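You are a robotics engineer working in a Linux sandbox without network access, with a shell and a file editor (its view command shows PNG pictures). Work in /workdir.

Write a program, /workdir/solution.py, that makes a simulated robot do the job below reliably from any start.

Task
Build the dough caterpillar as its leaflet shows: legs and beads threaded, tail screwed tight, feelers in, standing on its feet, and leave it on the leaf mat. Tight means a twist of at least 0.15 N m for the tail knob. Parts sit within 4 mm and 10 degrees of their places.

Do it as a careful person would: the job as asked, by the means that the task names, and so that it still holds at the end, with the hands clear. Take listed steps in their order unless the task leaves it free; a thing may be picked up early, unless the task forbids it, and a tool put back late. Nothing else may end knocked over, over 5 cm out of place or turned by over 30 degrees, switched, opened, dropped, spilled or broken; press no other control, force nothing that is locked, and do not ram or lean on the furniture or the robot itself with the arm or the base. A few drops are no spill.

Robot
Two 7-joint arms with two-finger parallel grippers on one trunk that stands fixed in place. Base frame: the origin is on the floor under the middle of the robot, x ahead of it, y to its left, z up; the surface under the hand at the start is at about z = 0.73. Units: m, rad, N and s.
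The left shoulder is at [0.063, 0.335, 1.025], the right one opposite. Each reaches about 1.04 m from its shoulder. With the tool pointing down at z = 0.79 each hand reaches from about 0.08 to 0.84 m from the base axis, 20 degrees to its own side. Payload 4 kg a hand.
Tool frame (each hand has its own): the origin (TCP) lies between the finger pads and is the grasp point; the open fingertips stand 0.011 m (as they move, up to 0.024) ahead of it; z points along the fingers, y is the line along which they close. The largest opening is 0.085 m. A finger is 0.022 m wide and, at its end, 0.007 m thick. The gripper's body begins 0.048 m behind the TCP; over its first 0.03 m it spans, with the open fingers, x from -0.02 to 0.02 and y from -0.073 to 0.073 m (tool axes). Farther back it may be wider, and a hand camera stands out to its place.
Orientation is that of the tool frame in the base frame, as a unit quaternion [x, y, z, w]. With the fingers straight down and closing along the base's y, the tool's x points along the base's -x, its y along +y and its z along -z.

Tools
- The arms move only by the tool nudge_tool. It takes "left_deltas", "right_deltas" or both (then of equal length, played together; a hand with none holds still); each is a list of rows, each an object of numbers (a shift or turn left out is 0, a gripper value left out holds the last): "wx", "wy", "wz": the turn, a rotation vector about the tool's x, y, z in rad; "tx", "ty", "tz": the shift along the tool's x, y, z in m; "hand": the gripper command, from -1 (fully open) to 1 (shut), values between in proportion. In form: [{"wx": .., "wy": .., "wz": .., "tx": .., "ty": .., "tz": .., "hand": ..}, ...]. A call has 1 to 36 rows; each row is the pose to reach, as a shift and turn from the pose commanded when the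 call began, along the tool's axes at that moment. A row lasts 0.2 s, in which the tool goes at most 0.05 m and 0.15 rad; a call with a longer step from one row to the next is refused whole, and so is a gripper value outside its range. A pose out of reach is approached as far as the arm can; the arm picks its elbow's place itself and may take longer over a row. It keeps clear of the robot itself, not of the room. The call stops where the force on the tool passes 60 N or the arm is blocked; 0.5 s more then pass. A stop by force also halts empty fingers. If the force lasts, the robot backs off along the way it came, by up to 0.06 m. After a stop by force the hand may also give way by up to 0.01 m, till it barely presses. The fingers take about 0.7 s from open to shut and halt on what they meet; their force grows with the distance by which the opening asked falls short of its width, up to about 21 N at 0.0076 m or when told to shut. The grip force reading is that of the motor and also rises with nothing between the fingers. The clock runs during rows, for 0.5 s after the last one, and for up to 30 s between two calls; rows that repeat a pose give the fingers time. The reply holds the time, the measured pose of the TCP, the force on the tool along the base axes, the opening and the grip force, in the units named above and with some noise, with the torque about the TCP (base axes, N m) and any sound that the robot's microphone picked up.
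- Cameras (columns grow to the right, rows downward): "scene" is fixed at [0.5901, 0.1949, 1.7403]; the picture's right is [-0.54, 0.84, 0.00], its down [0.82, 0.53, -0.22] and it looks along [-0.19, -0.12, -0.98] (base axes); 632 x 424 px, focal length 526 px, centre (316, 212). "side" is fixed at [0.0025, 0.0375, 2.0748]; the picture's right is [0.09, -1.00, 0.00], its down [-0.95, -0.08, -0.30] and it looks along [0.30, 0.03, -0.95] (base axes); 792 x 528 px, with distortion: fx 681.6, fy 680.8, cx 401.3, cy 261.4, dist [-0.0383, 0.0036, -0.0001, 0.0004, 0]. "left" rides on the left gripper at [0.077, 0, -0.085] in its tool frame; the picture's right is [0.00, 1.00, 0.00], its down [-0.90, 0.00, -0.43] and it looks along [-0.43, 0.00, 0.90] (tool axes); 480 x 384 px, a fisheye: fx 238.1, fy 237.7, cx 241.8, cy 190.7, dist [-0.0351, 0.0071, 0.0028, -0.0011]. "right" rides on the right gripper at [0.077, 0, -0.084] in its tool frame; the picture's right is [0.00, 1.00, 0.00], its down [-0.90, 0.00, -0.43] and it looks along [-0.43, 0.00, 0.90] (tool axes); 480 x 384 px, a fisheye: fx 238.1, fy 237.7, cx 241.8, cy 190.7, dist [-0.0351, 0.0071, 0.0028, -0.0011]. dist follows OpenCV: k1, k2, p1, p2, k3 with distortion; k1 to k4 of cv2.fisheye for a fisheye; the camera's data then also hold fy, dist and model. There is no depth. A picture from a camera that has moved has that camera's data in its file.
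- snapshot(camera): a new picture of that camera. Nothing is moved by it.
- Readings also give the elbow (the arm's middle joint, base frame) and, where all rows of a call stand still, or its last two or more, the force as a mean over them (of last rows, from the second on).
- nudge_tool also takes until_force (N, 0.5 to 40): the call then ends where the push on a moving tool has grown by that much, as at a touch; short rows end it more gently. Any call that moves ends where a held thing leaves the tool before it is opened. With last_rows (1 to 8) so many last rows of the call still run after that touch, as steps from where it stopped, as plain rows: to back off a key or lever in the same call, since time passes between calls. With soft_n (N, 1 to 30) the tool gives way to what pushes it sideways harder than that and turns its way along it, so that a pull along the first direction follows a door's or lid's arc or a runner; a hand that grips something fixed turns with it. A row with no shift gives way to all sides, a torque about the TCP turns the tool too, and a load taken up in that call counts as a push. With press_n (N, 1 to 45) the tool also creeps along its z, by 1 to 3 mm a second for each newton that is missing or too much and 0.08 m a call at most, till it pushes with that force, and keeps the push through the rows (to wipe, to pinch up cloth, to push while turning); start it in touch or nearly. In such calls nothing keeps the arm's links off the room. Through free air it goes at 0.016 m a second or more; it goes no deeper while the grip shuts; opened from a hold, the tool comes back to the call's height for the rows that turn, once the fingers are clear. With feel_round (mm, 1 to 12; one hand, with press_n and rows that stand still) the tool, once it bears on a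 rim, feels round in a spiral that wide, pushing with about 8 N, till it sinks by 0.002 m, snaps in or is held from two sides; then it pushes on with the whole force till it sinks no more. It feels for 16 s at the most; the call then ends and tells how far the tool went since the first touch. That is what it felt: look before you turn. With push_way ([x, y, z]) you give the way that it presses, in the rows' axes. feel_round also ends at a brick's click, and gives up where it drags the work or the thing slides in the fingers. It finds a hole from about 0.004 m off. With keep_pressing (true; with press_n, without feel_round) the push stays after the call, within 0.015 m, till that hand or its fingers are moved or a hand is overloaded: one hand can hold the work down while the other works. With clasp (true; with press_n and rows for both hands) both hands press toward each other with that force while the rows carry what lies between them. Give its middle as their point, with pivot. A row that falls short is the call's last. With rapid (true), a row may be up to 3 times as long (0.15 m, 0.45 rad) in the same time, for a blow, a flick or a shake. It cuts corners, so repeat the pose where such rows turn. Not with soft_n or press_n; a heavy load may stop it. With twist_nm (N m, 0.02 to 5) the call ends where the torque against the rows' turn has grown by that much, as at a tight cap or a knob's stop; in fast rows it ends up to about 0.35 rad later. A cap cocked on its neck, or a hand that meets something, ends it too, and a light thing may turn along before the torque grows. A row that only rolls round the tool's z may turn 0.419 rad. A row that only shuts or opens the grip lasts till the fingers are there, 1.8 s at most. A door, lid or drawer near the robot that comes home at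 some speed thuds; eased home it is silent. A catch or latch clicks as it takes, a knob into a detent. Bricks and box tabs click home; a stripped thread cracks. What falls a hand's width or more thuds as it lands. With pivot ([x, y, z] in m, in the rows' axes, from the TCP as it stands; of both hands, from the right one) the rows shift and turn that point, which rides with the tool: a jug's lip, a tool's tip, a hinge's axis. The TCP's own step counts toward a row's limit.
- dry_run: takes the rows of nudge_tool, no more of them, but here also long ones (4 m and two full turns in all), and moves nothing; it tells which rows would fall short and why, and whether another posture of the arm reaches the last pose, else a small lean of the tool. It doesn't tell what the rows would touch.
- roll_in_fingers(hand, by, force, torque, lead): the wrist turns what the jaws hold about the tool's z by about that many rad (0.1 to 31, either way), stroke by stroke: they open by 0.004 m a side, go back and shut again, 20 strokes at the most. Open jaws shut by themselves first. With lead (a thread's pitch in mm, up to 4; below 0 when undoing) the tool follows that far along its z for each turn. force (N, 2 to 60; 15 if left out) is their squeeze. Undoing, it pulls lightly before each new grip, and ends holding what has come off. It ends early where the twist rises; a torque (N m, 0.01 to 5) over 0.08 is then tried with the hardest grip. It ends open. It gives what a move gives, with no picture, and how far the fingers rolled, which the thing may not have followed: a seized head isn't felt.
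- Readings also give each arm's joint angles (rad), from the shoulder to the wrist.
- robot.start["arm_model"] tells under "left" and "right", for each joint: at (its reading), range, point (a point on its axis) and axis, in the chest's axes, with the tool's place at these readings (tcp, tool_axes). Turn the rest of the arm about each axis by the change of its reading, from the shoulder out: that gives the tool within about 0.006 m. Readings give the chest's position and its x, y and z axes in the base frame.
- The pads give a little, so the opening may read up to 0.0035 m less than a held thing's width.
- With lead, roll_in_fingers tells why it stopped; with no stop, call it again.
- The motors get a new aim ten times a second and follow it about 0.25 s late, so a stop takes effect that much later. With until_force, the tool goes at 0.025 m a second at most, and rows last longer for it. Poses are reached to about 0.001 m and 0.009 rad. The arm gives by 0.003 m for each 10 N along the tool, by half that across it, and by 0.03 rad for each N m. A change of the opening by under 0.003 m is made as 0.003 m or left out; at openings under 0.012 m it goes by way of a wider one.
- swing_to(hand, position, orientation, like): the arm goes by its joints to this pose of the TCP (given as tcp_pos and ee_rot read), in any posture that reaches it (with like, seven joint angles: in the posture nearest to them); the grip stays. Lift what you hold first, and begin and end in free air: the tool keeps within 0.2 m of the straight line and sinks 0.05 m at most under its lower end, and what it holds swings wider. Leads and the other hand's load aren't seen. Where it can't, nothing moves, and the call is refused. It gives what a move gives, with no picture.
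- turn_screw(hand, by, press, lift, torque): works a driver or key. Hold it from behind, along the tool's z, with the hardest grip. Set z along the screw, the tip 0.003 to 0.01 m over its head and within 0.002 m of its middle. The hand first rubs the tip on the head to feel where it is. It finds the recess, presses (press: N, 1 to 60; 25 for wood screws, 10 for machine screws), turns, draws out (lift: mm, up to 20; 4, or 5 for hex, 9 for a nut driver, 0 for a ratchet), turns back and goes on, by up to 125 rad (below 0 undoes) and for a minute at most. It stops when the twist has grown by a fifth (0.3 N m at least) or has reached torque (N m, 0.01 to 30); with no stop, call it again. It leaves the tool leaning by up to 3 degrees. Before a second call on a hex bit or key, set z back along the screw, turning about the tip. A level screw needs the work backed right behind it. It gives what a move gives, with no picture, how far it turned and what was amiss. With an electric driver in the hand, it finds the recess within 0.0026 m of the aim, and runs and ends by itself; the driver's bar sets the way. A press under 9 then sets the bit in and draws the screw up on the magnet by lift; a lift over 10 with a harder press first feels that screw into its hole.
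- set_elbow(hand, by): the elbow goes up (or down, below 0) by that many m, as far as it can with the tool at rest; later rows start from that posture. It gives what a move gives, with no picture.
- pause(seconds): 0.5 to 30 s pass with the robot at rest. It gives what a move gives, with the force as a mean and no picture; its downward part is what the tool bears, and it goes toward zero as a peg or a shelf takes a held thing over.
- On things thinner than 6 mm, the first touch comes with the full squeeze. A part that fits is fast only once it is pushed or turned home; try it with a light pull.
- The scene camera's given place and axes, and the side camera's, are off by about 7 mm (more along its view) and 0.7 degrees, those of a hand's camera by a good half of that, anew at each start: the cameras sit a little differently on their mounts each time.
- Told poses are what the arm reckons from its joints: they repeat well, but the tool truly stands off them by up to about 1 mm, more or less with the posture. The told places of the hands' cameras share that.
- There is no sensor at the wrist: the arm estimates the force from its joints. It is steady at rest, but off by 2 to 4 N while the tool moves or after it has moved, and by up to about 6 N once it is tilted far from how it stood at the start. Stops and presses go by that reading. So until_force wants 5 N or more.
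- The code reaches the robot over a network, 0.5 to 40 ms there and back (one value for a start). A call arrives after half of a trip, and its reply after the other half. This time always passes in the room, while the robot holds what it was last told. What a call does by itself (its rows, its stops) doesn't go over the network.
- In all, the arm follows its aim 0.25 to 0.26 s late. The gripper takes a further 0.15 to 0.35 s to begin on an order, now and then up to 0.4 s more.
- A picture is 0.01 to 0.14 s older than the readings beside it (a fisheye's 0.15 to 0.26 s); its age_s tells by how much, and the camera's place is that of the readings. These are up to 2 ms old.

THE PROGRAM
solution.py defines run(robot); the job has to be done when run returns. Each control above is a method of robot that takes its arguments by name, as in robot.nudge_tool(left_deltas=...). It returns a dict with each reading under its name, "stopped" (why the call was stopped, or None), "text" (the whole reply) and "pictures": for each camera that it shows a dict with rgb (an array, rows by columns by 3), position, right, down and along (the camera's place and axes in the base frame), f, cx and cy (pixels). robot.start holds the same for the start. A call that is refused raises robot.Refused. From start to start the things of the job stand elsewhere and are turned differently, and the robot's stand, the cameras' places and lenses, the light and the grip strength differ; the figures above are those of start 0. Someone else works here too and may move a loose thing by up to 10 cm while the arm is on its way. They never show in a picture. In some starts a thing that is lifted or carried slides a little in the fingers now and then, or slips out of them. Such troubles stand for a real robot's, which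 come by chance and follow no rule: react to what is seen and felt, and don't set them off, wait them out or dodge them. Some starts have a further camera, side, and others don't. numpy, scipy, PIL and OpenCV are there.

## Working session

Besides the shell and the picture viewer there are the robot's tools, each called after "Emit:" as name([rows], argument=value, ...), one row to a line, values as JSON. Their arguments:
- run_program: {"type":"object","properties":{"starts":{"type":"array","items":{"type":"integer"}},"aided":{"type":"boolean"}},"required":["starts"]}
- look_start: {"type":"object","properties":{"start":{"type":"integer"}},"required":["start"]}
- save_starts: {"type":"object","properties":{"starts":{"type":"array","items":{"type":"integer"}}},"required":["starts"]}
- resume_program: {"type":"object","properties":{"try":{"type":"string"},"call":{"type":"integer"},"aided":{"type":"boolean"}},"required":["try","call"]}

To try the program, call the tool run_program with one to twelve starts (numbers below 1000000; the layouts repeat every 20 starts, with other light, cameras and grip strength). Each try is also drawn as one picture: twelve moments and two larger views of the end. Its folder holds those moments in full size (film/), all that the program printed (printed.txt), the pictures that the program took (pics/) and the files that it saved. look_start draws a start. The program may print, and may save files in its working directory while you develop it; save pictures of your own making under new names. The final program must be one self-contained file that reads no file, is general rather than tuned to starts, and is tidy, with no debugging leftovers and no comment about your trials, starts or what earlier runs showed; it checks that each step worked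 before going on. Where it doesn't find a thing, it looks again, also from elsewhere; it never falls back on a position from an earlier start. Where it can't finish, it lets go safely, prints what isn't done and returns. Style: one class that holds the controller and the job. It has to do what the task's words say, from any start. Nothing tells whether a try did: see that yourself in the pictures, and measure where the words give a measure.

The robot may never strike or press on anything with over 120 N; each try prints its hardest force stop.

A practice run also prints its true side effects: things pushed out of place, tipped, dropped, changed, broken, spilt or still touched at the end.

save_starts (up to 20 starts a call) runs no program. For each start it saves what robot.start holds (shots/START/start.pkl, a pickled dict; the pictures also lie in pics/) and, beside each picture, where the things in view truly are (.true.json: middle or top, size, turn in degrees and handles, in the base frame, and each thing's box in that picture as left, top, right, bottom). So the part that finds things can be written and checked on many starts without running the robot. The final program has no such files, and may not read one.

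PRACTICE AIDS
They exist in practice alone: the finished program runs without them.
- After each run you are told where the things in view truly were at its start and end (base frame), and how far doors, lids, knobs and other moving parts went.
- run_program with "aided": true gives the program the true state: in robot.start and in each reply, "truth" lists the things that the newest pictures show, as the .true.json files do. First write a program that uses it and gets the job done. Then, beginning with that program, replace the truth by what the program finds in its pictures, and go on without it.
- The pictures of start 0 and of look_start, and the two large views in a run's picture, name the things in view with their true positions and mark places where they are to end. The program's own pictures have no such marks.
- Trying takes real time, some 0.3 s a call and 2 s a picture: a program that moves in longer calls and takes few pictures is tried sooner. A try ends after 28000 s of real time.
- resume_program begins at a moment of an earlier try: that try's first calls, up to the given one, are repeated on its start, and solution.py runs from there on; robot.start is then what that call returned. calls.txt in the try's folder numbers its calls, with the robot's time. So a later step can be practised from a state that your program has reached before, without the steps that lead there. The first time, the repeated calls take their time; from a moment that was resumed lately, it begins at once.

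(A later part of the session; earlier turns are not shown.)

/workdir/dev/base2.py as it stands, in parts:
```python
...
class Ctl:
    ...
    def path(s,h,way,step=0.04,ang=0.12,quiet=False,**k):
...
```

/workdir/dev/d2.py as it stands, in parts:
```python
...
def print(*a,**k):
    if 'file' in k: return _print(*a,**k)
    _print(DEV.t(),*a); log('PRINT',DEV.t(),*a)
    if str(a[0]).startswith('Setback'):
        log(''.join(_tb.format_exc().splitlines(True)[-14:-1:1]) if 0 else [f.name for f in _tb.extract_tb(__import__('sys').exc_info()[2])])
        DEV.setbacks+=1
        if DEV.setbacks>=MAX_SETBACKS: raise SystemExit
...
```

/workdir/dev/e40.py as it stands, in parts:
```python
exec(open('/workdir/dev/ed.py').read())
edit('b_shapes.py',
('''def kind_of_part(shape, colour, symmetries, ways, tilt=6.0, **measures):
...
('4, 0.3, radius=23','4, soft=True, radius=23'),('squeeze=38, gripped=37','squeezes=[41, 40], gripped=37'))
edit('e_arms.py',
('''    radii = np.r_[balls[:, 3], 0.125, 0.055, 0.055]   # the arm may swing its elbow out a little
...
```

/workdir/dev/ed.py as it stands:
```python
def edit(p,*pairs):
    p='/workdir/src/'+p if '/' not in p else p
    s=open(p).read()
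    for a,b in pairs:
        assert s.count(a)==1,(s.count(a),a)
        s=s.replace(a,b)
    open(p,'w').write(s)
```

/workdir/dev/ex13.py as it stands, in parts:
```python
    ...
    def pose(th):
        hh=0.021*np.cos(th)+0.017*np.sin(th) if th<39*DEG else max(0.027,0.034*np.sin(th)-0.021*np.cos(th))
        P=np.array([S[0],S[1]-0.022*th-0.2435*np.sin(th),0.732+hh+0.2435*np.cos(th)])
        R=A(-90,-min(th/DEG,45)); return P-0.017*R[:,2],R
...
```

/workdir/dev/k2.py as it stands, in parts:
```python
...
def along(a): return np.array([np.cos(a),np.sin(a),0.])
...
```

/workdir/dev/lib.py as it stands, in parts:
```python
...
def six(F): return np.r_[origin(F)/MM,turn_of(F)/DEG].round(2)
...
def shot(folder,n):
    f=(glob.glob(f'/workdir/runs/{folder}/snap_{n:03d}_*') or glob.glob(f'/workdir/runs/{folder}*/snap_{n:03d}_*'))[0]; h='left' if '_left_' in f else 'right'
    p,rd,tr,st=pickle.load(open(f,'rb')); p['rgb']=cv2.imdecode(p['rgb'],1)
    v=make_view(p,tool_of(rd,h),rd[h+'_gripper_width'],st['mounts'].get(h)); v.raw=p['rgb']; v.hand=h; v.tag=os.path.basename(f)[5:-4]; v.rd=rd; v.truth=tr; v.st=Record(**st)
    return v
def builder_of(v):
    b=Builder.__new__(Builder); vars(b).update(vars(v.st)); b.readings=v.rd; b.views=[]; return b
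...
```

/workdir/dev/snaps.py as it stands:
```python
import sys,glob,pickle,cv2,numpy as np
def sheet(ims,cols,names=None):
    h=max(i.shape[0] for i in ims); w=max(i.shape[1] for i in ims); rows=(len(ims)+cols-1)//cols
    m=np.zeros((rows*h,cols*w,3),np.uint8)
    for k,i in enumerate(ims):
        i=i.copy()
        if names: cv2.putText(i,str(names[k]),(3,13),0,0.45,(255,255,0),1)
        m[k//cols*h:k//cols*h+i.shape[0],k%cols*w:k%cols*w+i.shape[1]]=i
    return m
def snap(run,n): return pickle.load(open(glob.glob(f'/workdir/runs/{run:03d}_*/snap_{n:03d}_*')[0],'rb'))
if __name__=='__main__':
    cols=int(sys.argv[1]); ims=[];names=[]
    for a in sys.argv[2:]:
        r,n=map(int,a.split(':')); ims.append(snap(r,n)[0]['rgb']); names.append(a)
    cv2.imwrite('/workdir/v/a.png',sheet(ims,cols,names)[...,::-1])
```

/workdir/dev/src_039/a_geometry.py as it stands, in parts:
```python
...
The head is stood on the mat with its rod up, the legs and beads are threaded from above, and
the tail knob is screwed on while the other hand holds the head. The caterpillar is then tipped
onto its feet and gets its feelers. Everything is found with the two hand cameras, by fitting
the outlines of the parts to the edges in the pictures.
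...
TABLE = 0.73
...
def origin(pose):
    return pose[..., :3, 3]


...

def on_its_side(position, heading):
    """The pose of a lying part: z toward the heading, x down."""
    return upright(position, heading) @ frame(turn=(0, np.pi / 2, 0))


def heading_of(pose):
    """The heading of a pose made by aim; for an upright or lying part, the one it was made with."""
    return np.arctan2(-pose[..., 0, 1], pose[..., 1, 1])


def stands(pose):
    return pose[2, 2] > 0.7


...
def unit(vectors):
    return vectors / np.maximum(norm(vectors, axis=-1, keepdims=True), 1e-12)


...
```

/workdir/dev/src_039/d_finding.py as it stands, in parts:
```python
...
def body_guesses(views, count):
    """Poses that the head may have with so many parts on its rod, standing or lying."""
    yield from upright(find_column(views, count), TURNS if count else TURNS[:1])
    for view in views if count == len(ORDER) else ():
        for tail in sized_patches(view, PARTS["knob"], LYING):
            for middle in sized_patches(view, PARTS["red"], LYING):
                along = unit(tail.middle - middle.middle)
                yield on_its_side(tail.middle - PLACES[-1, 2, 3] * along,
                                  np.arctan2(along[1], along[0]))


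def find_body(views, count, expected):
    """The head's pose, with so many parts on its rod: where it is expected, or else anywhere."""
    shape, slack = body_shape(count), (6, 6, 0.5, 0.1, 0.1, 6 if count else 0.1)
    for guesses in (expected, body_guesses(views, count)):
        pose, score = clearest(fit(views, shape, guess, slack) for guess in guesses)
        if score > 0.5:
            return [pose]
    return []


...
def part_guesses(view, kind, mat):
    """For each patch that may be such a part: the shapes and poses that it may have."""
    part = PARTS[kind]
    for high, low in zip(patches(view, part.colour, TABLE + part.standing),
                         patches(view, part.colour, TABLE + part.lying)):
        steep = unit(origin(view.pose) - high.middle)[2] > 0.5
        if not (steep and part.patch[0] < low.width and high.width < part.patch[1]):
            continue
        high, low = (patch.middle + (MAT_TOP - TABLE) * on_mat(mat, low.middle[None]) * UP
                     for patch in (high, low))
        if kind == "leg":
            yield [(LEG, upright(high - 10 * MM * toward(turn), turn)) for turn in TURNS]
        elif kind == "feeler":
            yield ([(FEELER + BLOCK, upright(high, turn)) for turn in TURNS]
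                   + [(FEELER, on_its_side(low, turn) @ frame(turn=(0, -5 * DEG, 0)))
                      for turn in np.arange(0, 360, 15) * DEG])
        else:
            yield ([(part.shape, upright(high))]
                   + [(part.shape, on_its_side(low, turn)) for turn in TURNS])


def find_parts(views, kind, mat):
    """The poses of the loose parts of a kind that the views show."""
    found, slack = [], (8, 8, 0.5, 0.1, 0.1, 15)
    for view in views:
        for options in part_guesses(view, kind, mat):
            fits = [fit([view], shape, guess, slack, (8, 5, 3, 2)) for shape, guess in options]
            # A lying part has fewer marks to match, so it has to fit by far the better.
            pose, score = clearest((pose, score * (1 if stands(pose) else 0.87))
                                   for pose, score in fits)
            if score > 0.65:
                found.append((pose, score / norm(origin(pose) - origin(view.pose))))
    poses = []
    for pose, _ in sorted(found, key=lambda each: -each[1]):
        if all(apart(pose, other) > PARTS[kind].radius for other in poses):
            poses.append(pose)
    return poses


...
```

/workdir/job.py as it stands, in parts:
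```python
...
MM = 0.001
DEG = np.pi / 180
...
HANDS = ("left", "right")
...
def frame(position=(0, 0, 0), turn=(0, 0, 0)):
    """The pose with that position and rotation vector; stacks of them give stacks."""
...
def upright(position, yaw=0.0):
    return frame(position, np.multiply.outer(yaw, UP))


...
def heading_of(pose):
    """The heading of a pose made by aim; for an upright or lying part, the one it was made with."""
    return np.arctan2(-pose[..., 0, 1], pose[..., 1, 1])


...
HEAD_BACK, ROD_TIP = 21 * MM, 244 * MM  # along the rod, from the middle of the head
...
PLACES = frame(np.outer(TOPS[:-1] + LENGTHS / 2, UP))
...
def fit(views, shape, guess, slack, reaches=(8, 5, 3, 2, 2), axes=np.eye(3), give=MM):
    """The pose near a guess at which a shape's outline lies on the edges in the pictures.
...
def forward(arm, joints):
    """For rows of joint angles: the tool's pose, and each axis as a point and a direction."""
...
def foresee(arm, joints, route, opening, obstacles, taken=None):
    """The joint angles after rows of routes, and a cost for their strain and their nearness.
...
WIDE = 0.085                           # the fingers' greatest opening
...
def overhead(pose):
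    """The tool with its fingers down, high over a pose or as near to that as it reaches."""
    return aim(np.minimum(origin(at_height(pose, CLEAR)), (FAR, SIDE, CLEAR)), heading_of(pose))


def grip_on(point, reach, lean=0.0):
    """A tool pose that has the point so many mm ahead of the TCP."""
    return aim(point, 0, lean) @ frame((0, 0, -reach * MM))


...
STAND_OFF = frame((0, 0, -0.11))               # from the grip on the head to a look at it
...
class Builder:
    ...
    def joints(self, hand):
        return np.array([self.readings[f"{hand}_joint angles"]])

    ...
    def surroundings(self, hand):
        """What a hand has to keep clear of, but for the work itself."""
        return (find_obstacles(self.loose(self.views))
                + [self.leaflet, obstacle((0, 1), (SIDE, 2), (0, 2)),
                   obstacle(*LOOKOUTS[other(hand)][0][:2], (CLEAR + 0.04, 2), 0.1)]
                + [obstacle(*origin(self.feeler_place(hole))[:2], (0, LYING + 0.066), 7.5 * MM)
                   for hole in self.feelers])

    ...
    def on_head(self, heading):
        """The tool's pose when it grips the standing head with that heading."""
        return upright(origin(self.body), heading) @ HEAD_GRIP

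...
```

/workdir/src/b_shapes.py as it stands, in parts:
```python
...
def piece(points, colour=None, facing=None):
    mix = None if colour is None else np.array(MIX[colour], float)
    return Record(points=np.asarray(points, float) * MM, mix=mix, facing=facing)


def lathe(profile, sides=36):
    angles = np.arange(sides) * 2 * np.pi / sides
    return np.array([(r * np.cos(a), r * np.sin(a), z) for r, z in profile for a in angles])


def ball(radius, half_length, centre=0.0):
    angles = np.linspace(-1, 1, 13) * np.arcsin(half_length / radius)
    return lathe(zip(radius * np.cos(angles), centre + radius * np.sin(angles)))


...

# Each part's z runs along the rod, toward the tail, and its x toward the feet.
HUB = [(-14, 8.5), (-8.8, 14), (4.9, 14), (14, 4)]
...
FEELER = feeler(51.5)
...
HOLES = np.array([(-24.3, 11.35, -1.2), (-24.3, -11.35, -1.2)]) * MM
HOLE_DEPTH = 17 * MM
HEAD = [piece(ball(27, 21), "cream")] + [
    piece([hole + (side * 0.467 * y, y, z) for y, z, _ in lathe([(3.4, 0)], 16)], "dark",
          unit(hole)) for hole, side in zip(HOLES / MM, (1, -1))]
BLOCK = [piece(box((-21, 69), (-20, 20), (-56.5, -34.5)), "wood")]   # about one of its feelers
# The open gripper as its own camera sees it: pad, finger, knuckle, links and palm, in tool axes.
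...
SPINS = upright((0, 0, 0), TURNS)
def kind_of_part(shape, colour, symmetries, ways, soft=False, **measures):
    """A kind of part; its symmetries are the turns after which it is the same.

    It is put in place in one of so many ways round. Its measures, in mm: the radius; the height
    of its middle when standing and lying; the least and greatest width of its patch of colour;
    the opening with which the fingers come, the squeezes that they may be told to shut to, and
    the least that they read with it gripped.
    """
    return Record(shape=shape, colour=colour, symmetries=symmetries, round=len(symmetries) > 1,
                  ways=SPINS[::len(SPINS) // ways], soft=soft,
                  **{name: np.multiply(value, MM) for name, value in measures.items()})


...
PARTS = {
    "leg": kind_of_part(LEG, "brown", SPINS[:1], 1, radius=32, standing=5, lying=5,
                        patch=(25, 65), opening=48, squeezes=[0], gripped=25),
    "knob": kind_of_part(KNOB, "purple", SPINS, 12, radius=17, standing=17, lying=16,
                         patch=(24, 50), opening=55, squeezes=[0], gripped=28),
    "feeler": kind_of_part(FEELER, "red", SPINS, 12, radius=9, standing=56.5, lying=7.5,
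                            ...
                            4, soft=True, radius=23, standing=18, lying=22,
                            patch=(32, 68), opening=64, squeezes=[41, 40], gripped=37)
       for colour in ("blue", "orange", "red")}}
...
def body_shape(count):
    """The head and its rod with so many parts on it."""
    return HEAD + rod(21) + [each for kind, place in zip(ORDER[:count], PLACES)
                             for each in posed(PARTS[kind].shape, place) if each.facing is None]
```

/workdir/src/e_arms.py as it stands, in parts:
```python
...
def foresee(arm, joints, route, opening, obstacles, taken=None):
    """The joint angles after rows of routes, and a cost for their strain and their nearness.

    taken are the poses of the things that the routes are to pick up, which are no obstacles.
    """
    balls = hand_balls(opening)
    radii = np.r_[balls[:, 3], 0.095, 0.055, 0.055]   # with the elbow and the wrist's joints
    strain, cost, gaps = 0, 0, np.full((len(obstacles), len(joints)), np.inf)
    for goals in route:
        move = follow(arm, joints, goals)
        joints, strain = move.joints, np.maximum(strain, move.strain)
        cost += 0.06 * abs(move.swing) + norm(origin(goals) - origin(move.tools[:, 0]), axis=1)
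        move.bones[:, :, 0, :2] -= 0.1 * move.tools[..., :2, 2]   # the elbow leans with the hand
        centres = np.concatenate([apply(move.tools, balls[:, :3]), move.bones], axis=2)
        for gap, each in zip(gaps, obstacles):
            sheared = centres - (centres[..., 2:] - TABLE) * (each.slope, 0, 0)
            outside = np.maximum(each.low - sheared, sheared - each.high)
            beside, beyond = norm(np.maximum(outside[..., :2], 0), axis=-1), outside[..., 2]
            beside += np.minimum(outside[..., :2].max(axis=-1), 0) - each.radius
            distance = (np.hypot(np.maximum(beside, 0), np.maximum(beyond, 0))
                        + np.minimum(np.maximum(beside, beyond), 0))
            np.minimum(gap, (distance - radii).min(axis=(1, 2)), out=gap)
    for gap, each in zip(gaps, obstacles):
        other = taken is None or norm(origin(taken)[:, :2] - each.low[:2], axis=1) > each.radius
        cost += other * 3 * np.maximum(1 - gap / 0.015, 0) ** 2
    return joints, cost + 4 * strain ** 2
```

Emit:
resume_program(try="040_start6", call=487, aided=true)

```text
start 6: the program ran to its end; ended at 916 s after 193 calls; force stops 0; side effects: grub head broken; grub head is still touched; picture: runs/051_start6/film.png
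truly, at the start (base frame, m): leaf mat top [0.535, 0.04, 0.732], turned -90.0 degrees; caterpillar head middle [0.518, -0.014, 0.864], turned -14.0 degrees; leg piece middle [0.326, 0.087, 0.735], turned -14.0 degrees; dough bead middle [0.334, -0.011, 0.748], turned 102.0 degrees; dough bead middle [0.453, 0.339, 0.748], turned 71.0 degrees; leg piece middle [0.356, -0.237, 0.735], turned 53.0 degrees; dough bead middle [0.311, -0.083, 0.748], turned 80.0 degrees; dough bead middle [0.333, 0.171, 0.748], turned 84.0 degrees; leg piece middle [0.346, 0.301, 0.735], turned -171.0 degrees; dough bead middle [0.485, -0.216, 0.748], turned 77.0 degrees; feeler middle [0.566, 0.348, 0.765], turned 78.0 degrees; feeler middle [0.556, 0.301, 0.765], turned 78.0 degrees; tail knob middle [0.557, -0.234, 0.747], turned -82.0 degrees; door lever middle [0.089, 0.522, 1.021], turned to -0.0 degrees (shut 0.0, open 40.0); feeler block middle [0.561, 0.324, 0.741], turned -102.0 degrees
truly, at the end (base frame, m): leaf mat top [0.535, 0.04, 0.732], turned -90.0 degrees; caterpillar head middle [0.493, 0.102, 0.864], turned 0.0 degrees; leg piece middle [0.503, 0.102, 0.779], turned 1.0 degrees; dough bead middle [0.494, 0.1, 0.919], turned 75.0 degrees; dough bead middle [0.493, 0.101, 0.965], turned 75.0 degrees; leg piece middle [0.503, 0.101, 0.942], turned -3.0 degrees; dough bead middle [0.493, 0.1, 0.883], turned 48.0 degrees; dough bead middle [0.492, 0.103, 0.801], turned 59.0 degrees; leg piece middle [0.503, 0.101, 0.86], turned -2.0 degrees; dough bead middle [0.493, 0.1, 0.837], turned 107.0 degrees; feeler middle [0.566, 0.348, 0.765], turned 78.0 degrees; feeler middle [0.556, 0.301, 0.765], turned 78.0 degrees; tail knob middle [0.493, 0.102, 0.999], turned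 -14.0 degrees; feeler block middle [0.561, 0.324, 0.741], turned -102.0 degrees; dough caterpillar leaflet middle [0.766, 0.027, 0.863], turned -90.0 degrees
truly, parts that move: door lever turns from 0 (shut) to 40 (open) degrees: -0 at the start, -0 to -0 on the way, -0 at the end
```

```bash
cd /workdir; d=$(ls -d runs/051*); awk 'NR==1 || NR>18' $d/log.txt | sed 's/ z 1.0/ /; s/w 0.0/w/' | cut -c1-120
```

```text
start 139 Fz 1.9 T -0.03 | 1.8 -0.09 w424 35.7 c865:0 l943:1 d966:76 t1001:-168  
6.40 121 Fz 0.5 T -0.01 | 1.2 -0.14 w393 33.3   
6.80 12 Fz 0.7 T 0.12 | 1.5 -0.15 w393 33.4   
open 121 Fz 0.6 T 0.11 | 1.8 -0.21 w393 33.4   
regrip 116 Fz 1.0 T 0.13 | 2.0 -0.23 w393 33.3 c864:0 l943:0 d966:75 t1000:162  
6.88 116 Fz 1.6 T 0.07 | 2.3 -0.2 w393 33.6   
6.96 115 Fz 1.5 T 0.02 | 2.2 -0.22 w393 33.3   
7.04 115 Fz 1.2 T 0.03 | 1.9 -0.19 w393 33.1   
7.12 115 Fz 0.9 T 0.02 | 2.0 -0.21 w393 32.9   
7.20 115 Fz -0.7 T 0.0 | 2.3 -0.2 w393 33.9   
7.28 115 Fz 0.1 T -0.06 | 2.4 -0.17 w393 33.1   
7.36 115 Fz -0.3 T 0.02 | 2.2 -0.18 w393 33.3   
7.44 114 Fz -0.4 T 0.11 | 1.3 -0.25 w393 33.4   
7.52 114 Fz 1.2 T 0.09 | 2.0 -0.22 w393 33.3 c864:0 l943:0 d966:75 t1000:121  
7.60 114 Fz 1.6 T 0.07 | 1.8 -0.25 w393 33.7   
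7.68 114 Fz 1.5 T 0.07 | 1.4 -0.26 w393 33.8 c864:0 l943:0 d966:75 t1000:112  
7.76 114 Fz 2.7 T 0.04 | 2.3 -0.17 w393 33.8   
7.84 114 Fz 1.2 T 0.04 | 1.8 -0.19 w393 33.6 c865:0 l943:0 d966:75 t1000:103  
7.92 113 Fz 1.1 T 0.03 | 2.1 -0.22 w393 34.0   
8.00 113 Fz 1.0 T -0.02 | 2.1 -0.18 w393 34.0 c865:0 l943:0 d965:75 t1000:94  
8.08 113 Fz 0.7 T 0.09 | 2.1 -0.21 w393 33.3   
8.16 113 Fz -1.9 T 0.11 | 1.7 -0.25 w393 33.3 c865:0 l943:0 d965:75 t1000:84  
8.24 113 Fz -1.7 T 0.11 | 3.0 -0.21 w393 33.5   
8.32 113 Fz -4.4 T 0.1 | 1.0 -0.21 w393 33.1 c865:0 l943:0 d965:75 t1000:75  
8.40 111 Fz -1.7 T 0.15 | 2.4 -0.22 w393 33.7   
8.48 111 Fz -3.1 T 0.13 | 2.3 -0.22 w393 33.8 c865:0 l943:0 d965:75 t1000:66  
8.56 11 Fz -3.0 T 0.07 | 2.6 -0.21 w393 33.8   
8.64 114 Fz -1.5 T 0.12 | 2.2 -0.22 w393 33.7 c865:0 l943:-1 d965:75 t1000:57  
8.72 114 Fz -1.9 T 0.16 | 2.7 -0.23 w393 33.3   
8.80 114 Fz -3.1 T 0.1 | 2.0 -0.17 w393 33.6 c865:0 l943:-1 d965:75 t1000:48  
8.88 112 Fz -2.8 T 0.04 | 2.3 -0.19 w393 34.0   
8.96 112 Fz -2.1 T 0.05 | 2.1 -0.2 w393 33.8 c865:0 l943:-1 d965:75 t1000:38  
9.04 111 Fz -1.8 T -0.02 | 2.0 -0.21 w393 33.7   
9.12 11 Fz -1.7 T 0.04 | 1.8 -0.22 w393 33.8 c865:0 l943:-1 d965:75 t1000:29  
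9.20 11 Fz -2.5 T 0.13 | 1.8 -0.22 w393 33.5   
9.28 11 Fz -3.7 T 0.03 | 2.1 -0.22 w393 33.6 c865:0 l943:-1 d965:75 t1000:20  
9.36 109 Fz -2.4 T 0.09 | 2.3 -0.21 w393 33.7   
9.44 109 Fz -3.5 T 0.11 | 2.3 -0.22 w393 33.7 c865:0 l943:-1 d965:75 t1000:11  
9.52 109 Fz -2.0 T 0.02 | 3.1 -0.2 w393 33.7   
9.60 109 Fz -1.2 T 0.0 | 2.4 -0.24 w393 33.6 c865:0 l943:-1 d965:75 t1000:2  
9.68 108 Fz -1.4 T 0.01 | 2.7 -0.21 w393 34.0   
9.76 108 Fz -2.2 T 0.03 | 2.2 -0.22 w393 34.1 c865:0 l943:-1 d965:75 t1000:-7  
9.84 108 Fz -2.7 T 0.07 | 2.2 -0.25 w393 33.6   
9.92 109 Fz -3.1 T 0.24 | 1.6 -0.37 w393 33.5 c865:0 l943:-1 d965:75 t1000:-14  
10.00 115 Fz -1.5 T 0.26 | 1.2 -0.37 w393 33.6   
10.08 116 Fz 0.2 T 0.51 | 1.4 -0.62 w393 33.4 c865:-1 l943:-2 d965:74 t1000:-14  
10.16 116 Fz -0.9 T 0.56 | 0.9 -0.67 w393 33.8   
10.24 117 Fz -0.7 T 0.48 | 1.4 -0.59 w393 33.8 c865:-1 l943:-2 d965:74 t999:-14  
10.32 118 Fz 1.6 T 0.31 | 0.9 -0.5 w393 33.7   
10.40 119 Fz 0.0 T 0.24 | 1.2 -0.41 w393 33.5 c864:0 l943:-2 d965:75 t999:-14  
10.48 12 Fz 0.9 T 0.15 | 1.2 -0.31 w393 33.3   
10.56 123 Fz 0.1 T 0.37 | 1.4 -0.54 w393 33.2 c864:0 l943:-2 d965:75 t999:-14  
10.64 124 Fz 0.6 T 0.55 | 1.3 -0.73 w393 33.7   
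10.72 124 Fz -0.5 T 0.41 | 0.6 -0.65 w393 33.5 c865:-1 l943:-2 d965:74 t999:-15  
10.80 124 Fz 1.2 T 0.31 | 0.9 -0.57 w393 33.7   
10.88 121 Fz 2.6 T 0.21 | 1.2 -0.51 w393 33.6 c864:-1 l943:-2 d965:74 t999:-14  
10.96 12 Fz 2.4 T 0.15 | 1.6 -0.42 w393 34.3   
11.04 12 Fz 1.6 T 0.22 | 1.5 -0.39 w393 33.5 c864:0 l943:-2 d965:75 t999:-14  
11.12 12 Fz 0.3 T 0.52 | 1.2 -0.63 w393 33.4   
11.20 119 Fz 0.5 T 0.58 | 0.9 -0.74 w393 33.4 c864:-1 l943:-2 d965:74 t999:-15  
11.28 118 Fz 1.2 T 0.56 | 0.8 -0.66 w393 33.8   
11.36 118 Fz -0.6 T 0.45 | 0.8 -0.56 w393 33.8 c865:-1 l943:-2 d965:74 t999:-14  
11.44 118 Fz 1.1 T 0.26 | 0.7 -0.47 w393 33.4   
11.52 118 Fz 0.9 T 0.16 | 1.4 -0.35 w393 33.3 c865:0 l943:-2 d965:75 t999:-14  
open 119 Fz 0.9 T 0.04 | 1.9 -0.2 w393 33.5   
regrip 115 Fz 1.6 T 0.04 | 1.5 -0.17 w393 33.1 c865:0 l943:-2 d965:75 t999:-14  
11.60 117 Fz 1.1 T 0.54 | 1.2 -0.57 w393 32.8   
11.68 116 Fz 1.0 T 0.47 | 1.1 -0.5 w393 33.3 c865:-1 l943:-2 d965:74 t999:-15  
11.76 116 Fz 1.2 T 0.33 | 1.4 -0.42 w393 33.2   
11.84 115 Fz 0.9 T 0.19 | 1.6 -0.33 w393 33.2 c864:0 l943:-2 d965:75 t999:-14  
11.92 115 Fz 1.2 T 0.15 | 2.0 -0.26 w393 33.5   
12.00 114 Fz 1.6 T 0.36 | 1.8 -0.32 w393 33.0 c864:0 l943:-2 d965:75 t999:-14  
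12.08 113 Fz 1.2 T 0.49 | 1.5 -0.53 w393 33.4   
12.16 113 Fz 0.3 T 0.45 | 1.1 -0.56 w393 33.7 c864:-1 l943:-2 d965:74 t999:-15  
12.24 113 Fz 1.3 T 0.34 | 1.8 -0.46 w393 33.2   
12.32 114 Fz 1.0 T 0.25 | 1.3 -0.38 w393 33.2 c864:-1 l943:-2 d965:75 t999:-14  
12.40 115 Fz 1.5 T 0.25 | 1.8 -0.29 w393 32.8   
12.48 117 Fz 1.1 T 0.06 | 1.6 -0.15 w393 32.8 c864:0 l943:-2 d965:75 t999:-14  
12.56 118 Fz 1.9 T 0.39 | 2.3 -0.43 w393 32.6   
12.64 119 Fz 1.6 T 0.52 | 2.1 -0.69 w393 33.4 c864:-1 l943:-3 d965:74 t999:-15  
12.72 119 Fz 0.7 T 0.43 | 2.0 -0.55 w393 33.0   
12.80 12 Fz 0.7 T 0.32 | 2.1 -0.47 w393 33.6 c864:-1 l943:-3 d965:75 t999:-15  
12.88 121 Fz 0.6 T 0.32 | 2.0 -0.38 w393 33.0   
12.96 122 Fz 1.7 T 0.24 | 2.2 -0.32 w393 33.4 c864:0 l943:-3 d965:75 t999:-14  
13.04 123 Fz 2.0 T 0.27 | 2.2 -0.32 w393 33.0   
13.12 122 Fz 3.7 T 0.53 | 1.9 -0.56 w393 33.4 c864:-1 l943:-3 d965:74 t999:-15  
13.20 12 Fz 2.8 T 0.57 | 1.6 -0.6 w393 33.5   
13.28 121 Fz 1.1 T 0.4 | 1.6 -0.54 w393 33.4 c864:-1 l943:-3 d965:75 t999:-15  
13.36 12 Fz 1.4 T 0.24 | 1.9 -0.42 w393 33.3   
13.44 119 Fz 1.7 T 0.21 | 2.0 -0.33 w393 33.8 c864:-1 l943:-3 d965:75 t999:-14  
13.52 119 Fz 2.2 T 0.2 | 2.4 -0.25 w393 33.5   
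13.60 119 Fz 2.1 T 0.45 | 1.9 -0.44 w393 32.8 c864:-1 l943:-3 d965:75 t999:-15  
13.68 119 Fz 0.7 T 0.59 | 1.6 -0.62 w393 33.4   
13.76 118 Fz 1.5 T 0.5 | 1.5 -0.56 w393 33.4 c864:-1 l943:-3 d965:75 t999:-15  
13.84 118 Fz -0.1 T 0.41 | 1.4 -0.47 w393 32.4   
13.92 117 Fz 1.5 T 0.32 | 1.7 -0.38 w393 33.3 c864:-1 l943:-3 d965:75 t999:-14  
14.00 116 Fz 2.0 T 0.16 | 1.5 -0.28 w393 33.3   
14.08 116 Fz 0.3 T 0.22 | 2.4 -0.26 w393 33.0 c864:0 l943:-3 d965:75 t999:-14  
14.16 116 Fz 1.6 T 0.54 | 1.2 -0.57 w393 32.6   
14.24 115 Fz 0.9 T 0.55 | 1.2 -0.61 w393 33.3 c864:-1 l943:-3 d965:74 t999:-15  
14.32 114 Fz 0.2 T 0.41 | 1.2 -0.51 w393 33.3   
14.40 115 Fz 1.7 T 0.32 | 1.0 -0.41 w393 33.3 c865:-1 l943:-3 d965:75 t999:-15  
14.48 115 Fz 0.8 T 0.28 | 1.3 -0.34 w393 33.7   
14.56 114 Fz 0.2 T 0.17 | 1.4 -0.25 w393 33.3 c864:0 l943:-3 d965:75 t999:-14  
14.64 114 Fz 1.8 T 0.33 | 1.5 -0.34 w393 33.1   
14.72 114 Fz 1.1 T 0.55 | 1.5 -0.57 w393 33.3 c864:-1 l943:-3 d965:75 t999:-15  
14.80 113 Fz 1.4 T 0.46 | 1.2 -0.54 w393 33.3   
14.88 113 Fz 0.9 T 0.37 | 1.2 -0.45 w393 33.3 c864:-1 l943:-3 d965:75 t999:-15  
14.96 113 Fz 0.2 T 0.19 | 1.8 -0.3 w393 33.0   
15.04 114 Fz 0.2 T 0.14 | 2.2 -0.26 w393 33.2 c864:-1 l943:-3 d965:75 t999:-14  
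15.12 116 Fz -0.2 T 0.16 | 1.8 -0.25 w393 33.2   
15.20 117 Fz 1.0 T 0.5 | 2.2 -0.48 w393 33.5 c864:-1 l943:-3 d965:75 t999:-15  
15.28 117 Fz -0.7 T 0.59 | 1.5 -0.54 w393 33.0   
15.36 118 Fz -0.9 T 0.58 | 1.3 -0.5 w393 32.7 c864:-1 l943:-3 d965:74 t999:-15  
15.44 119 Fz 0.3 T 0.45 | 1.3 -0.39 w393 32.7   
15.52 12 Fz 0.7 T 0.31 | 1.6 -0.28 w393 32.9 c864:-1 l943:-3 d965:75 t999:-14  
open 116 Fz 0.9 T 0.08 | 1.2 -0.11 w393 32.6 c864:0 l942:-3 d965:75 t999:-14  
```

```bash
cd /workdir; cat > dev/t47.py <<'E'
exec(open('dev/lib.py').read())
v=shot('040_start6',85); print(v.tag, v.st.count)
fs=sorted(glob.glob('runs/040_start6/snap_*survey*')); 
ns=[int(os.path.basename(f)[5:8]) for f in fs]
vs=[shot('040_start6',n) for n in ns if 78<n<90]; print([(x.tag,x.st.count) for x in vs])
b=builder_of(vs[-1]); b.views=vs[-2:]; b.count=8
print(six(b.body), b.joints('left'), b.arms['left'].limits)
for idx in (3,0):
  for L in (35,40,45,50):
    grip=PLACES[idx]@upright((0,0,0),np.pi)@grip_on((-29.3*MM,0,0),6,L*DEG)
    for so in (0.06,0.11):
      row=[]
      for turn in (45,60,75,90):
        goal=b.body@upright((0,0,0),turn*DEG); off=frame((0,0,-so))
        g=b.body@grip; e=goal@grip
        route=[x[None] for x in (overhead(g@off),g@off,g,e,e@off,overhead(e@off))]
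        j,c=foresee(b.arms['left'],b.joints('left'),route,WIDE,b.surroundings('left'))
        j4,_=foresee(b.arms['left'],b.joints('left'),route[:4],WIDE,[])
        el=forward(b.arms['left'],j4)[1][0,3]
        row.append(f'{turn}: {c[0]:.1f} el {el.round(2)}')
      j2,c2=foresee(b.arms['left'],b.joints('left'),route[:2],WIDE,[])
      print(idx,L,so,' | '.join(row),j2[0].round(2))
E
python3 dev/t47.py
```

```text
085_left_look_at_load-look_at_load 7
[('086_left_survey-survey', 7), ('087_right_survey-survey', 7)]
[490.88 101.97 752.83   0.     0.     0.14] [[ 0.098  0.227  0.101  1.391 -0.021  1.524 -1.573]] [[-3.0543 -2.1991 -3.0543  0.0349 -3.0543 -2.042  -3.0543]
 [ 3.0543  2.1991  3.0543  2.5307  3.0543  2.042   3.0543]]
3 35 0.06 45: 9.8 el [0.39 0.33 1.29] | 60: 23.4 el [0.36 0.35 1.32] | 75: 39.7 el [0.33 0.36 1.34] | 90: 43.9 el [0.3  0.37 1.37] [ 0.29  1.25 -0.27  0.3   0.    2.16 -0.45]
3 35 0.11 45: 231.8 el [0.39 0.34 1.29] | 60: 260.5 el [0.36 0.36 1.32] | 75: 283.3 el [0.33 0.37 1.34] | 90: 282.3 el [0.3  0.38 1.36] [ 0.25  1.11 -0.33  0.53  0.04  2.08 -0.47]
3 40 0.06 45: 91.2 el [0.4  0.35 1.27] | 60: 128.9 el [0.37 0.37 1.3 ] | 75: 164.9 el [0.34 0.38 1.33] | 90: 178.9 el [0.31 0.39 1.36] [ 0.3   1.35 -0.29  0.15 -0.01  2.3  -0.46]
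3 40 0.11 45: 651.1 el [0.43 0.16 0.91] | 60: 651.1 el [0.42 0.15 0.9 ] | 75: 651.2 el [0.41 0.13 0.9 ] | 90: 651.2 el [0.4  0.12 0.89] [ 0.57  2.02 -0.3  -1.64  0.16  3.36 -0.33]
3 45 0.06 45: 219.5 el [0.43 0.17 0.91] | 60: 219.5 el [0.42 0.16 0.89] | 75: 251.7 el [0.41 0.15 0.89] | 90: 314.6 el [0.4  0.13 0.88] [ 0.4   1.73 -0.32 -0.72  0.    2.84 -0.48]
3 45 0.11 45: 4529.9 el [0.45 0.5  1.04] | 60: 4428.4 el [0.41 0.56 1.04] | 75: 4390.4 el [0.38 0.6  1.06] | 90: 4559.5 el [0.35 0.63 1.09] [ 0.37  1.48 -0.49 -0.18  0.24  2.55 -0.37]
3 50 0.06 45: 1890.1 el [0.43 0.38 1.22] | 60: 2017.4 el [0.4  0.42 1.26] | 75: 2134.0 el [0.36 0.44 1.3 ] | 90: 2210.1 el [0.33 0.46 1.32] [ 0.34  1.6  -0.34 -0.29 -0.01  2.63 -0.5 ]
3 50 0.11 45: 1044.5 el [0.43 0.16 0.93] | 60: 1044.6 el [0.42 0.15 0.91] | 75: 1053.1 el [0.41 0.13 0.91] | 90: 1063.1 el [0.4  0.12 0.9 ] [-0.26  0.49 -0.9   2.58  0.04  1.05 -1.01]
0 35 0.06 45: 3.2 el [0.42 0.33 1.25] | 60: 23.5 el [0.4  0.36 1.27] | 75: 54.4 el [0.38 0.38 1.3 ] | 90: 82.4 el [0.36 0.39 1.31] [ 0.27  1.3  -0.27  0.46  0.02  1.96 -0.42]
0 35 0.11 45: 60.3 el [0.42 0.34 1.24] | 60: 92.8 el [0.4  0.36 1.27] | 75: 129.2 el [0.38 0.38 1.29] | 90: 151.2 el [0.36 0.4  1.31] [ 0.29  1.34 -0.27  0.24  0.03  2.14 -0.42]
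0 40 0.06 45: 34.7 el [0.43 0.35 1.22] | 60: 83.3 el [0.41 0.38 1.25] | 75: 144.4 el [0.39 0.4  1.28] | 90: 205.6 el [0.37 0.43 1.3 ] [ 0.31  1.49 -0.27  0.06  0.    2.24 -0.42]
0 40 0.11 45: 248.5 el [0.41 0.17 0.85] | 60: 248.5 el [0.4  0.16 0.84] | 75: 260.5 el [0.38 0.15 0.83] | 90: 319.5 el [0.37 0.13 0.82] [ 0.37  1.66 -0.29 -0.48  0.05  2.6  -0.4 ]
0 45 0.06 45: 288.2 el [0.44 0.36 1.2 ] | 60: 374.5 el [0.42 0.4  1.23] | 75: 478.1 el [0.4  0.42 1.26] | 90: 585.9 el [0.37 0.46 1.27] [ 0.27  1.42 -0.29  0.31 -0.    2.15 -0.42]
0 45 0.11 45: 899.1 el [0.44 0.38 1.2 ] | 60: 1032.2 el [0.42 0.41 1.23] | 75: 1167.3 el [0.39 0.44 1.25] | 90: 1277.1 el [0.37 0.48 1.27] [ 0.23  1.27 -0.38  0.59  0.07  2.04 -0.45]
0 50 0.06 45: 1497.3 el [0.45 0.38 1.18] | 60: 1635.3 el [0.43 0.42 1.21] | 75: 1798.5 el [0.4  0.45 1.24] | 90: 1965.4 el [0.38 0.49 1.25] [ 0.25  1.45 -0.3   0.31 -0.01  2.22 -0.42]
0 50 0.11 45: 1036.8 el [0.45 0.39 1.17] | 60: 1233.7 el [0.43 0.43 1.21] | 75: 1438.5 el [0.4  0.47 1.23] | 90: 1610.4 el [0.37 0.51 1.24] [ 0.42  1.9  -0.32 -0.9   0.04  2.94 -0.4 ]
```

```bash
cd /workdir; cat > dev/t47.py <<'E'
exec(open('dev/lib.py').read())
vs=[shot('040_start6',n) for n in (86,87)]
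b=builder_of(vs[-1]); b.views=vs[-2:]; b.count=8
for spot in ((-0.045,0.06),(0,0.06),(-0.045,0),(0,0)):
  for L in (40,50):
    grip=PLACES[3]@upright((0,0,0),np.pi)@grip_on((-29.3*MM,0,0),6,L*DEG)
    row=[]
    for turn in (60,75,90,105,120,135):
        goal=b.mat@upright((*spot,HEAD_BACK),turn*DEG); off=frame((0,0,-0.09))
        e=goal@grip
        route=[x[None] for x in (overhead(e@off),e@off,e)]
        j,c=foresee(b.arms['left'],b.joints('left'),route,WIDE,b.surroundings('left'))
        el=forward(b.arms['left'],j)[1][0,3]
        row.append(f'{turn}: {c[0]:.1f} {el.round(2)}')
    print(spot,L,' | '.join(row))
for turn in (75,90,105,120):
  for spot in ((-0.045,0.06),(0,0)):
    goal=b.mat@upright((*spot,HEAD_BACK),turn*DEG)
    headings = heading_of(b.body) + np.arange(-45, 46, 15) * DEG
    grasps = b.on_head(headings); ends = goal @ inv(b.body) @ grasps
    route = [overhead(grasps @ STAND_OFF), grasps @ STAND_OFF, grasps, ends, ends @ STAND_OFF, overhead(ends @ STAND_OFF)]
    print(turn,spot,[foresee(b.arms[h], b.joints(h).repeat(len(grasps), axis=0), route, WIDE, b.surroundings(h))[1].round(1) for h in HANDS])
E
python3 dev/t47.py
```

```text
(-0.045, 0.06) 40 60: 43.0 [0.37 0.36 1.31] | 75: 69.0 [0.34 0.37 1.33] | 90: 64.0 [0.31 0.37 1.36] | 105: 35.5 [0.28 0.37 1.38] | 120: 7.8 [0.26 0.34 1.39] | 135: 2.2 [0.24 0.28 1.4 ]
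(-0.045, 0.06) 50 60: 126.8 [0.4  0.39 1.27] | 75: 192.0 [0.36 0.4  1.31] | 90: 191.8 [0.33 0.41 1.34] | 105: 129.1 [0.31 0.39 1.36] | 120: 43.4 [0.3  0.34 1.37] | 135: 8.7 [0.28 0.27 1.38]
(0, 0.06) 40 60: 43.7 [0.4  0.36 1.28] | 75: 78.9 [0.36 0.37 1.31] | 90: 81.2 [0.33 0.38 1.34] | 105: 54.3 [0.31 0.38 1.36] | 120: 23.6 [0.28 0.37 1.38] | 135: 3.5 [0.26 0.31 1.39]
(0, 0.06) 50 60: 124.3 [0.42 0.39 1.24] | 75: 208.9 [0.38 0.41 1.28] | 90: 227.3 [0.35 0.41 1.32] | 105: 177.2 [0.33 0.41 1.34] | 120: 84.1 [0.31 0.38 1.36] | 135: 9.3 [0.29 0.31 1.37]
(-0.045, 0) 40 60: 15.5 [0.38 0.34 1.3 ] | 75: 36.7 [0.35 0.35 1.33] | 90: 38.2 [0.32 0.35 1.36] | 105: 22.0 [0.3  0.35 1.37] | 120: 5.5 [0.27 0.32 1.39] | 135: 9.7 [0.24 0.26 1.4 ]
(-0.045, 0) 50 60: 73.6 [0.4  0.36 1.27] | 75: 134.2 [0.37 0.38 1.3 ] | 90: 144.2 [0.34 0.39 1.33] | 105: 97.8 [0.32 0.37 1.35] | 120: 25.0 [0.3  0.31 1.37] | 135: 7.6 [0.28 0.25 1.38]
(0, 0) 40 60: 13.5 [0.4  0.33 1.27] | 75: 40.0 [0.37 0.35 1.31] | 90: 47.1 [0.34 0.36 1.34] | 105: 33.5 [0.32 0.36 1.36] | 120: 26.5 [0.3  0.37 1.37] | 135: 198.4 [0.35 0.44 1.3 ]
(0, 0) 50 60: 66.9 [0.42 0.36 1.24] | 75: 142.0 [0.39 0.38 1.28] | 90: 169.6 [0.36 0.39 1.31] | 105: 143.0 [0.34 0.4  1.34] | 120: 70.2 [0.32 0.35 1.36] | 135: 18.2 [0.29 0.28 1.37]
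75 (-0.045, 0.06) [array([ 206.7,   18.4,   51.6,  198.2,  273.5,  214.7, 1802.5]), array([ 14.1,  31.6,  33.2, 302. , 304.4, 150.9,   2.8])]
75 (0, 0) [array([ 249.7,   80.4,  212.3,  346.7,  817.6, 3641. , 6891.3]), array([ 15.9,  30. , 311.8, 105.5, 161.2, 159. ,   2.9])]
90 (-0.045, 0.06) [array([ 202. ,   56. ,  207.5,  274.1,  214.6, 1334.5, 1123.1]), array([ 22.7,  34.4, 298. , 139.3, 186.8, 173.5,   2.8])]
90 (0, 0) [array([  247.9,   216.4,   356. ,  1319.9,  1935.6,  9675.1, 10741.1]), array([ 45. , 302.7, 100.2, 155.2, 194.4, 177.8,  13.1])]
105 (-0.045, 0.06) [array([ 219.1,  211.2,  283.4,  214.1, 1127.9, 1512.6, 1331.3]), array([ 43.9, 295.4, 134.4,  47.7, 205.1, 262.1, 215.5])]
105 (0, 0) [array([  385.3,   362. ,   703.5,  1626.8, 11019.7, 37903.1,  5846.2]), array([308. ,  99.9, 132.6, 187.2, 217.9, 268.6, 484.8])]
120 (-0.045, 0.06) [array([  362.6,   288. ,   213. ,   682.5, 12708.2,  2004.9,  6481.6]), array([  122.6,   131.9,   173.9,   196.5,   312.5,   432.2, 20632.5])]
120 (0, 0) [array([  608.6,   568.8,  1765.7,  6266.4, 25504.4, 10976.9,  5193.7]), array([  110.2,   129.9,   181.2,   209.2,   112.1,  1272.4, 35716.6])]
```

```bash
cd /workdir; cp -r src dev/src_051; grep -h "force \[" runs/040_start*/log.txt | awk '$5<10{print $5":"$6*1000}' | sort -n | paste -sd' '; python3 - <<'E'
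exec(open('/workdir/dev/ed.py').read())
edit('a_geometry.py',
('''the tail knob is screwed on while the other hand holds the head. The caterpillar is then tipped
onto its feet''','''the tail knob is screwed on while the other hand holds a leg. The caterpillar is then tipped
onto its feet'''),
('''def on_its_side(position, heading):
    """The pose of a lying part: z toward the heading, x down."""
    return upright(position, heading) @ frame(turn=(0, np.pi / 2, 0))
''','''def tipped(position, heading, tilt=np.pi / 2):
    """The pose of a part whose z is tipped toward the heading; lying flat, its x points down."""
    return upright(position, heading) @ frame(turn=(0, tilt, 0))
'''),
('''"""The heading of a pose made by aim; for an upright or lying part, the one it was made with."""
    return np.arctan2(-pose[..., 0, 1], pose[..., 1, 1])
''','''"""The heading with which aim, upright or tipped makes a pose."""
    return np.arctan2(-pose[..., 0, 1], pose[..., 1, 1])


def level_axes(pose):
    return upright((0, 0, 0), heading_of(pose))[:3, :3]
'''),
('return pose[2, 2] > 0.7','return abs(pose[2, 2]) > 0.9'))
edit('b_shapes.py',
('''HEAD = [piece(ball(27, 21), "cream")] + [
    piece([hole + (side * 0.467 * y, y, z) for y, z, _ in lathe([(3.4, 0)], 16)], "dark",
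          unit(hole)) for hole, side in zip(HOLES / MM, (1, -1))]
''','''HEAD = [piece(ball(27, 21), "cream")] + mouths()
'''),
('''# Each part's z runs along''','''def mouths(plain=1.0):
    """The holes in the head; the less plain they are, the more squarely they have to be seen."""
    return [piece([hole + (side * 0.467 * y, y, z) for y, z, _ in lathe([(3.4, 0)], 16)], "dark",
                  plain * unit(hole)) for hole, side in zip(HOLES / MM, (1, -1))]


# Each part's z runs along'''),
('squeezes=[41, 40]','squeezes=[40, 40, 38.5]'),
('''the squeezes that they may be told to shut to, and
    the least that they read with it gripped.''','''what they shut to at one try after another, and
    the least that they read with it gripped.'''))
edit('d_finding.py',
('''yield on_its_side(tail.middle - PLACES[-1, 2, 3] * along,
                                  np.arctan2(along[1], along[0]))''','''yield tipped(tail.middle - PLACES[-1, 2, 3] * along, np.arctan2(along[1], along[0]))'''),
('''def find_body(views, count, expected):
    """The head's pose, with so many parts on its rod: where it is expected, or else anywhere."""
    shape, slack = body_shape(count), (6, 6, 0.5, 0.1, 0.1, 6 if count else 0.1)
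    for guesses''','''def find_body(views, count, last):
    """The head's pose, with so many parts on its rod: where it last was, or else anywhere."""
    shape, slack = body_shape(count), (6, 6, 0.5, 0.1, 0.1, 6 if count else 0.1)
    expected = [] if last is None else last @ SPINS if count and stands(last) else [last]
    for guesses'''),
('''                   + [(FEELER, on_its_side(low, turn) @ frame(turn=(0, -5 * DEG, 0)))
                      for turn in np.arange(0, 360, 15) * DEG])
        else:
            yield ([(part.shape, upright(high))]
                   + [(part.shape, on_its_side(low, turn)) for turn in TURNS])
''','''                   + [(FEELER, tipped(low, turn * DEG, 85 * DEG)) for turn in range(0, 360, 15)])
        else:
            yield ([(part.shape, upright(high))]
                   + [(part.shape, tipped(low, turn, tilt * DEG))
                      for turn in TURNS for tilt in (90, 55)[:1 + part.soft]])


def fit_loose(views, part, shape, guess, mm, degrees, reaches=(8, 5, 3, 2)):
    """Fits a part that rests on the table. A bead may rest on its round side at any tilt."""
    turn = 0.1 if part.round and stands(guess) and shape is part.shape else degrees
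    slack = (mm, mm, 0.4, 0.1, turn if part.soft else 0.1, turn)
    return fit(views, shape, guess, slack, reaches, level_axes(guess))
'''),
('''    found, slack = [], (8, 8, 0.5, 0.1, 0.1, 15)
''','''    part, found = PARTS[kind], []
'''),
('fits = [fit([view], shape, guess, slack, (8, 5, 3, 2)) for shape, guess in options]','fits = [fit_loose([view], part, shape, guess, 8, 15) for shape, guess in options]'),
('> PARTS[kind].radius for other','> part.radius for other'))
edit('e_arms.py',
('''        other = taken is None or norm(origin(taken)[:, :2] - each.low[:2], axis=1) > each.radius
        cost += other * 3''','''        counts = (taken is None or each.high[2] > TABLE + 0.07
                  or norm(origin(taken)[:, :2] - each.low[:2], axis=1) > each.radius)
        cost += counts * 3'''))
E
grep -n "on_its_side\|holder\|squared\|take_knob\|face_head" src/*.py | cut -c1-150
```

```text
0.0:42.2 0.57:40.5 0.6:40.3 0.67:40.9 0.67:41.2 0.7:41.2 0.77:41.1 0.8:41.5 0.8:41.5 0.83:40.1 0.87:41.3 0.87:41.6 0.9:41.6 0.93:41.6 0.97:41.2 1.0:41.5 1.03:41.5 1.07:41.1 1.07:41.1 1.07:41.1 1.13:41.2 1.13:41.6 1.2:40.5 1.2:41.3 1.27:40.1 1.27:40.3 1.27:40.8 1.27:41.6 1.3:39.9 1.3:39.9 1.3:40.9 1.33:41.2 1.33:41.3 1.37:41.2 1.4:41.2 1.43:40.7 1.53:40.3 1.57:41.3 1.6:39.9 1.63:40.4 1.67:40.8 1.7:40.8 1.83:40.4 1.87:40.8
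src/f_control.py:90:        self.holder = None             # the hand that holds the head
src/f_control.py:96:        self.squared = False           # whether the head's turn about the rod is known
src/f_control.py:189:        self.holder = None
src/f_control.py:236:            self.body, self.squared = body, False
src/f_control.py:296:        for hand in [other(self.holder)] if self.holder else HANDS:
src/f_control.py:330:            if not self.holder and other(hand) not in self.resting:
src/f_control.py:440:            ways += [on_its_side(part.lying * UP, heading * DEG) for heading in (-90, -135, 180)]
src/g_job.py:29:    def face_head(self, hand, heading):
src/g_job.py:41:        view = self.face_head(hand, FACING[hand])
src/g_job.py:49:        self.face_head(hand, heading)
src/g_job.py:56:    def take_knob(self, hand):
src/g_job.py:99:            self.squared = False
src/g_job.py:110:            self.squared = True
src/g_job.py:113:            self.shift_work(hand, self.take_knob(hand), spot)
src/g_job.py:115:            self.squared = angle < 45 * DEG
src/g_job.py:169:        self.holder = hand
src/g_job.py:200:                self.squared = False    # the head may have turned in the hand that holds it
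src/g_job.py:213:            self.take_knob("right")
src/g_job.py:230:        self.shift_work(hand, self.take_knob(hand),
src/g_job.py:247:        middle = on_its_side((LYING - MAT_TOP) * UP, heading)
src/g_job.py:312:        steps = [(upright_yet and not self.squared, "setting up the head", self.set_head),
src/g_job.py:330:                self.squared = False
```

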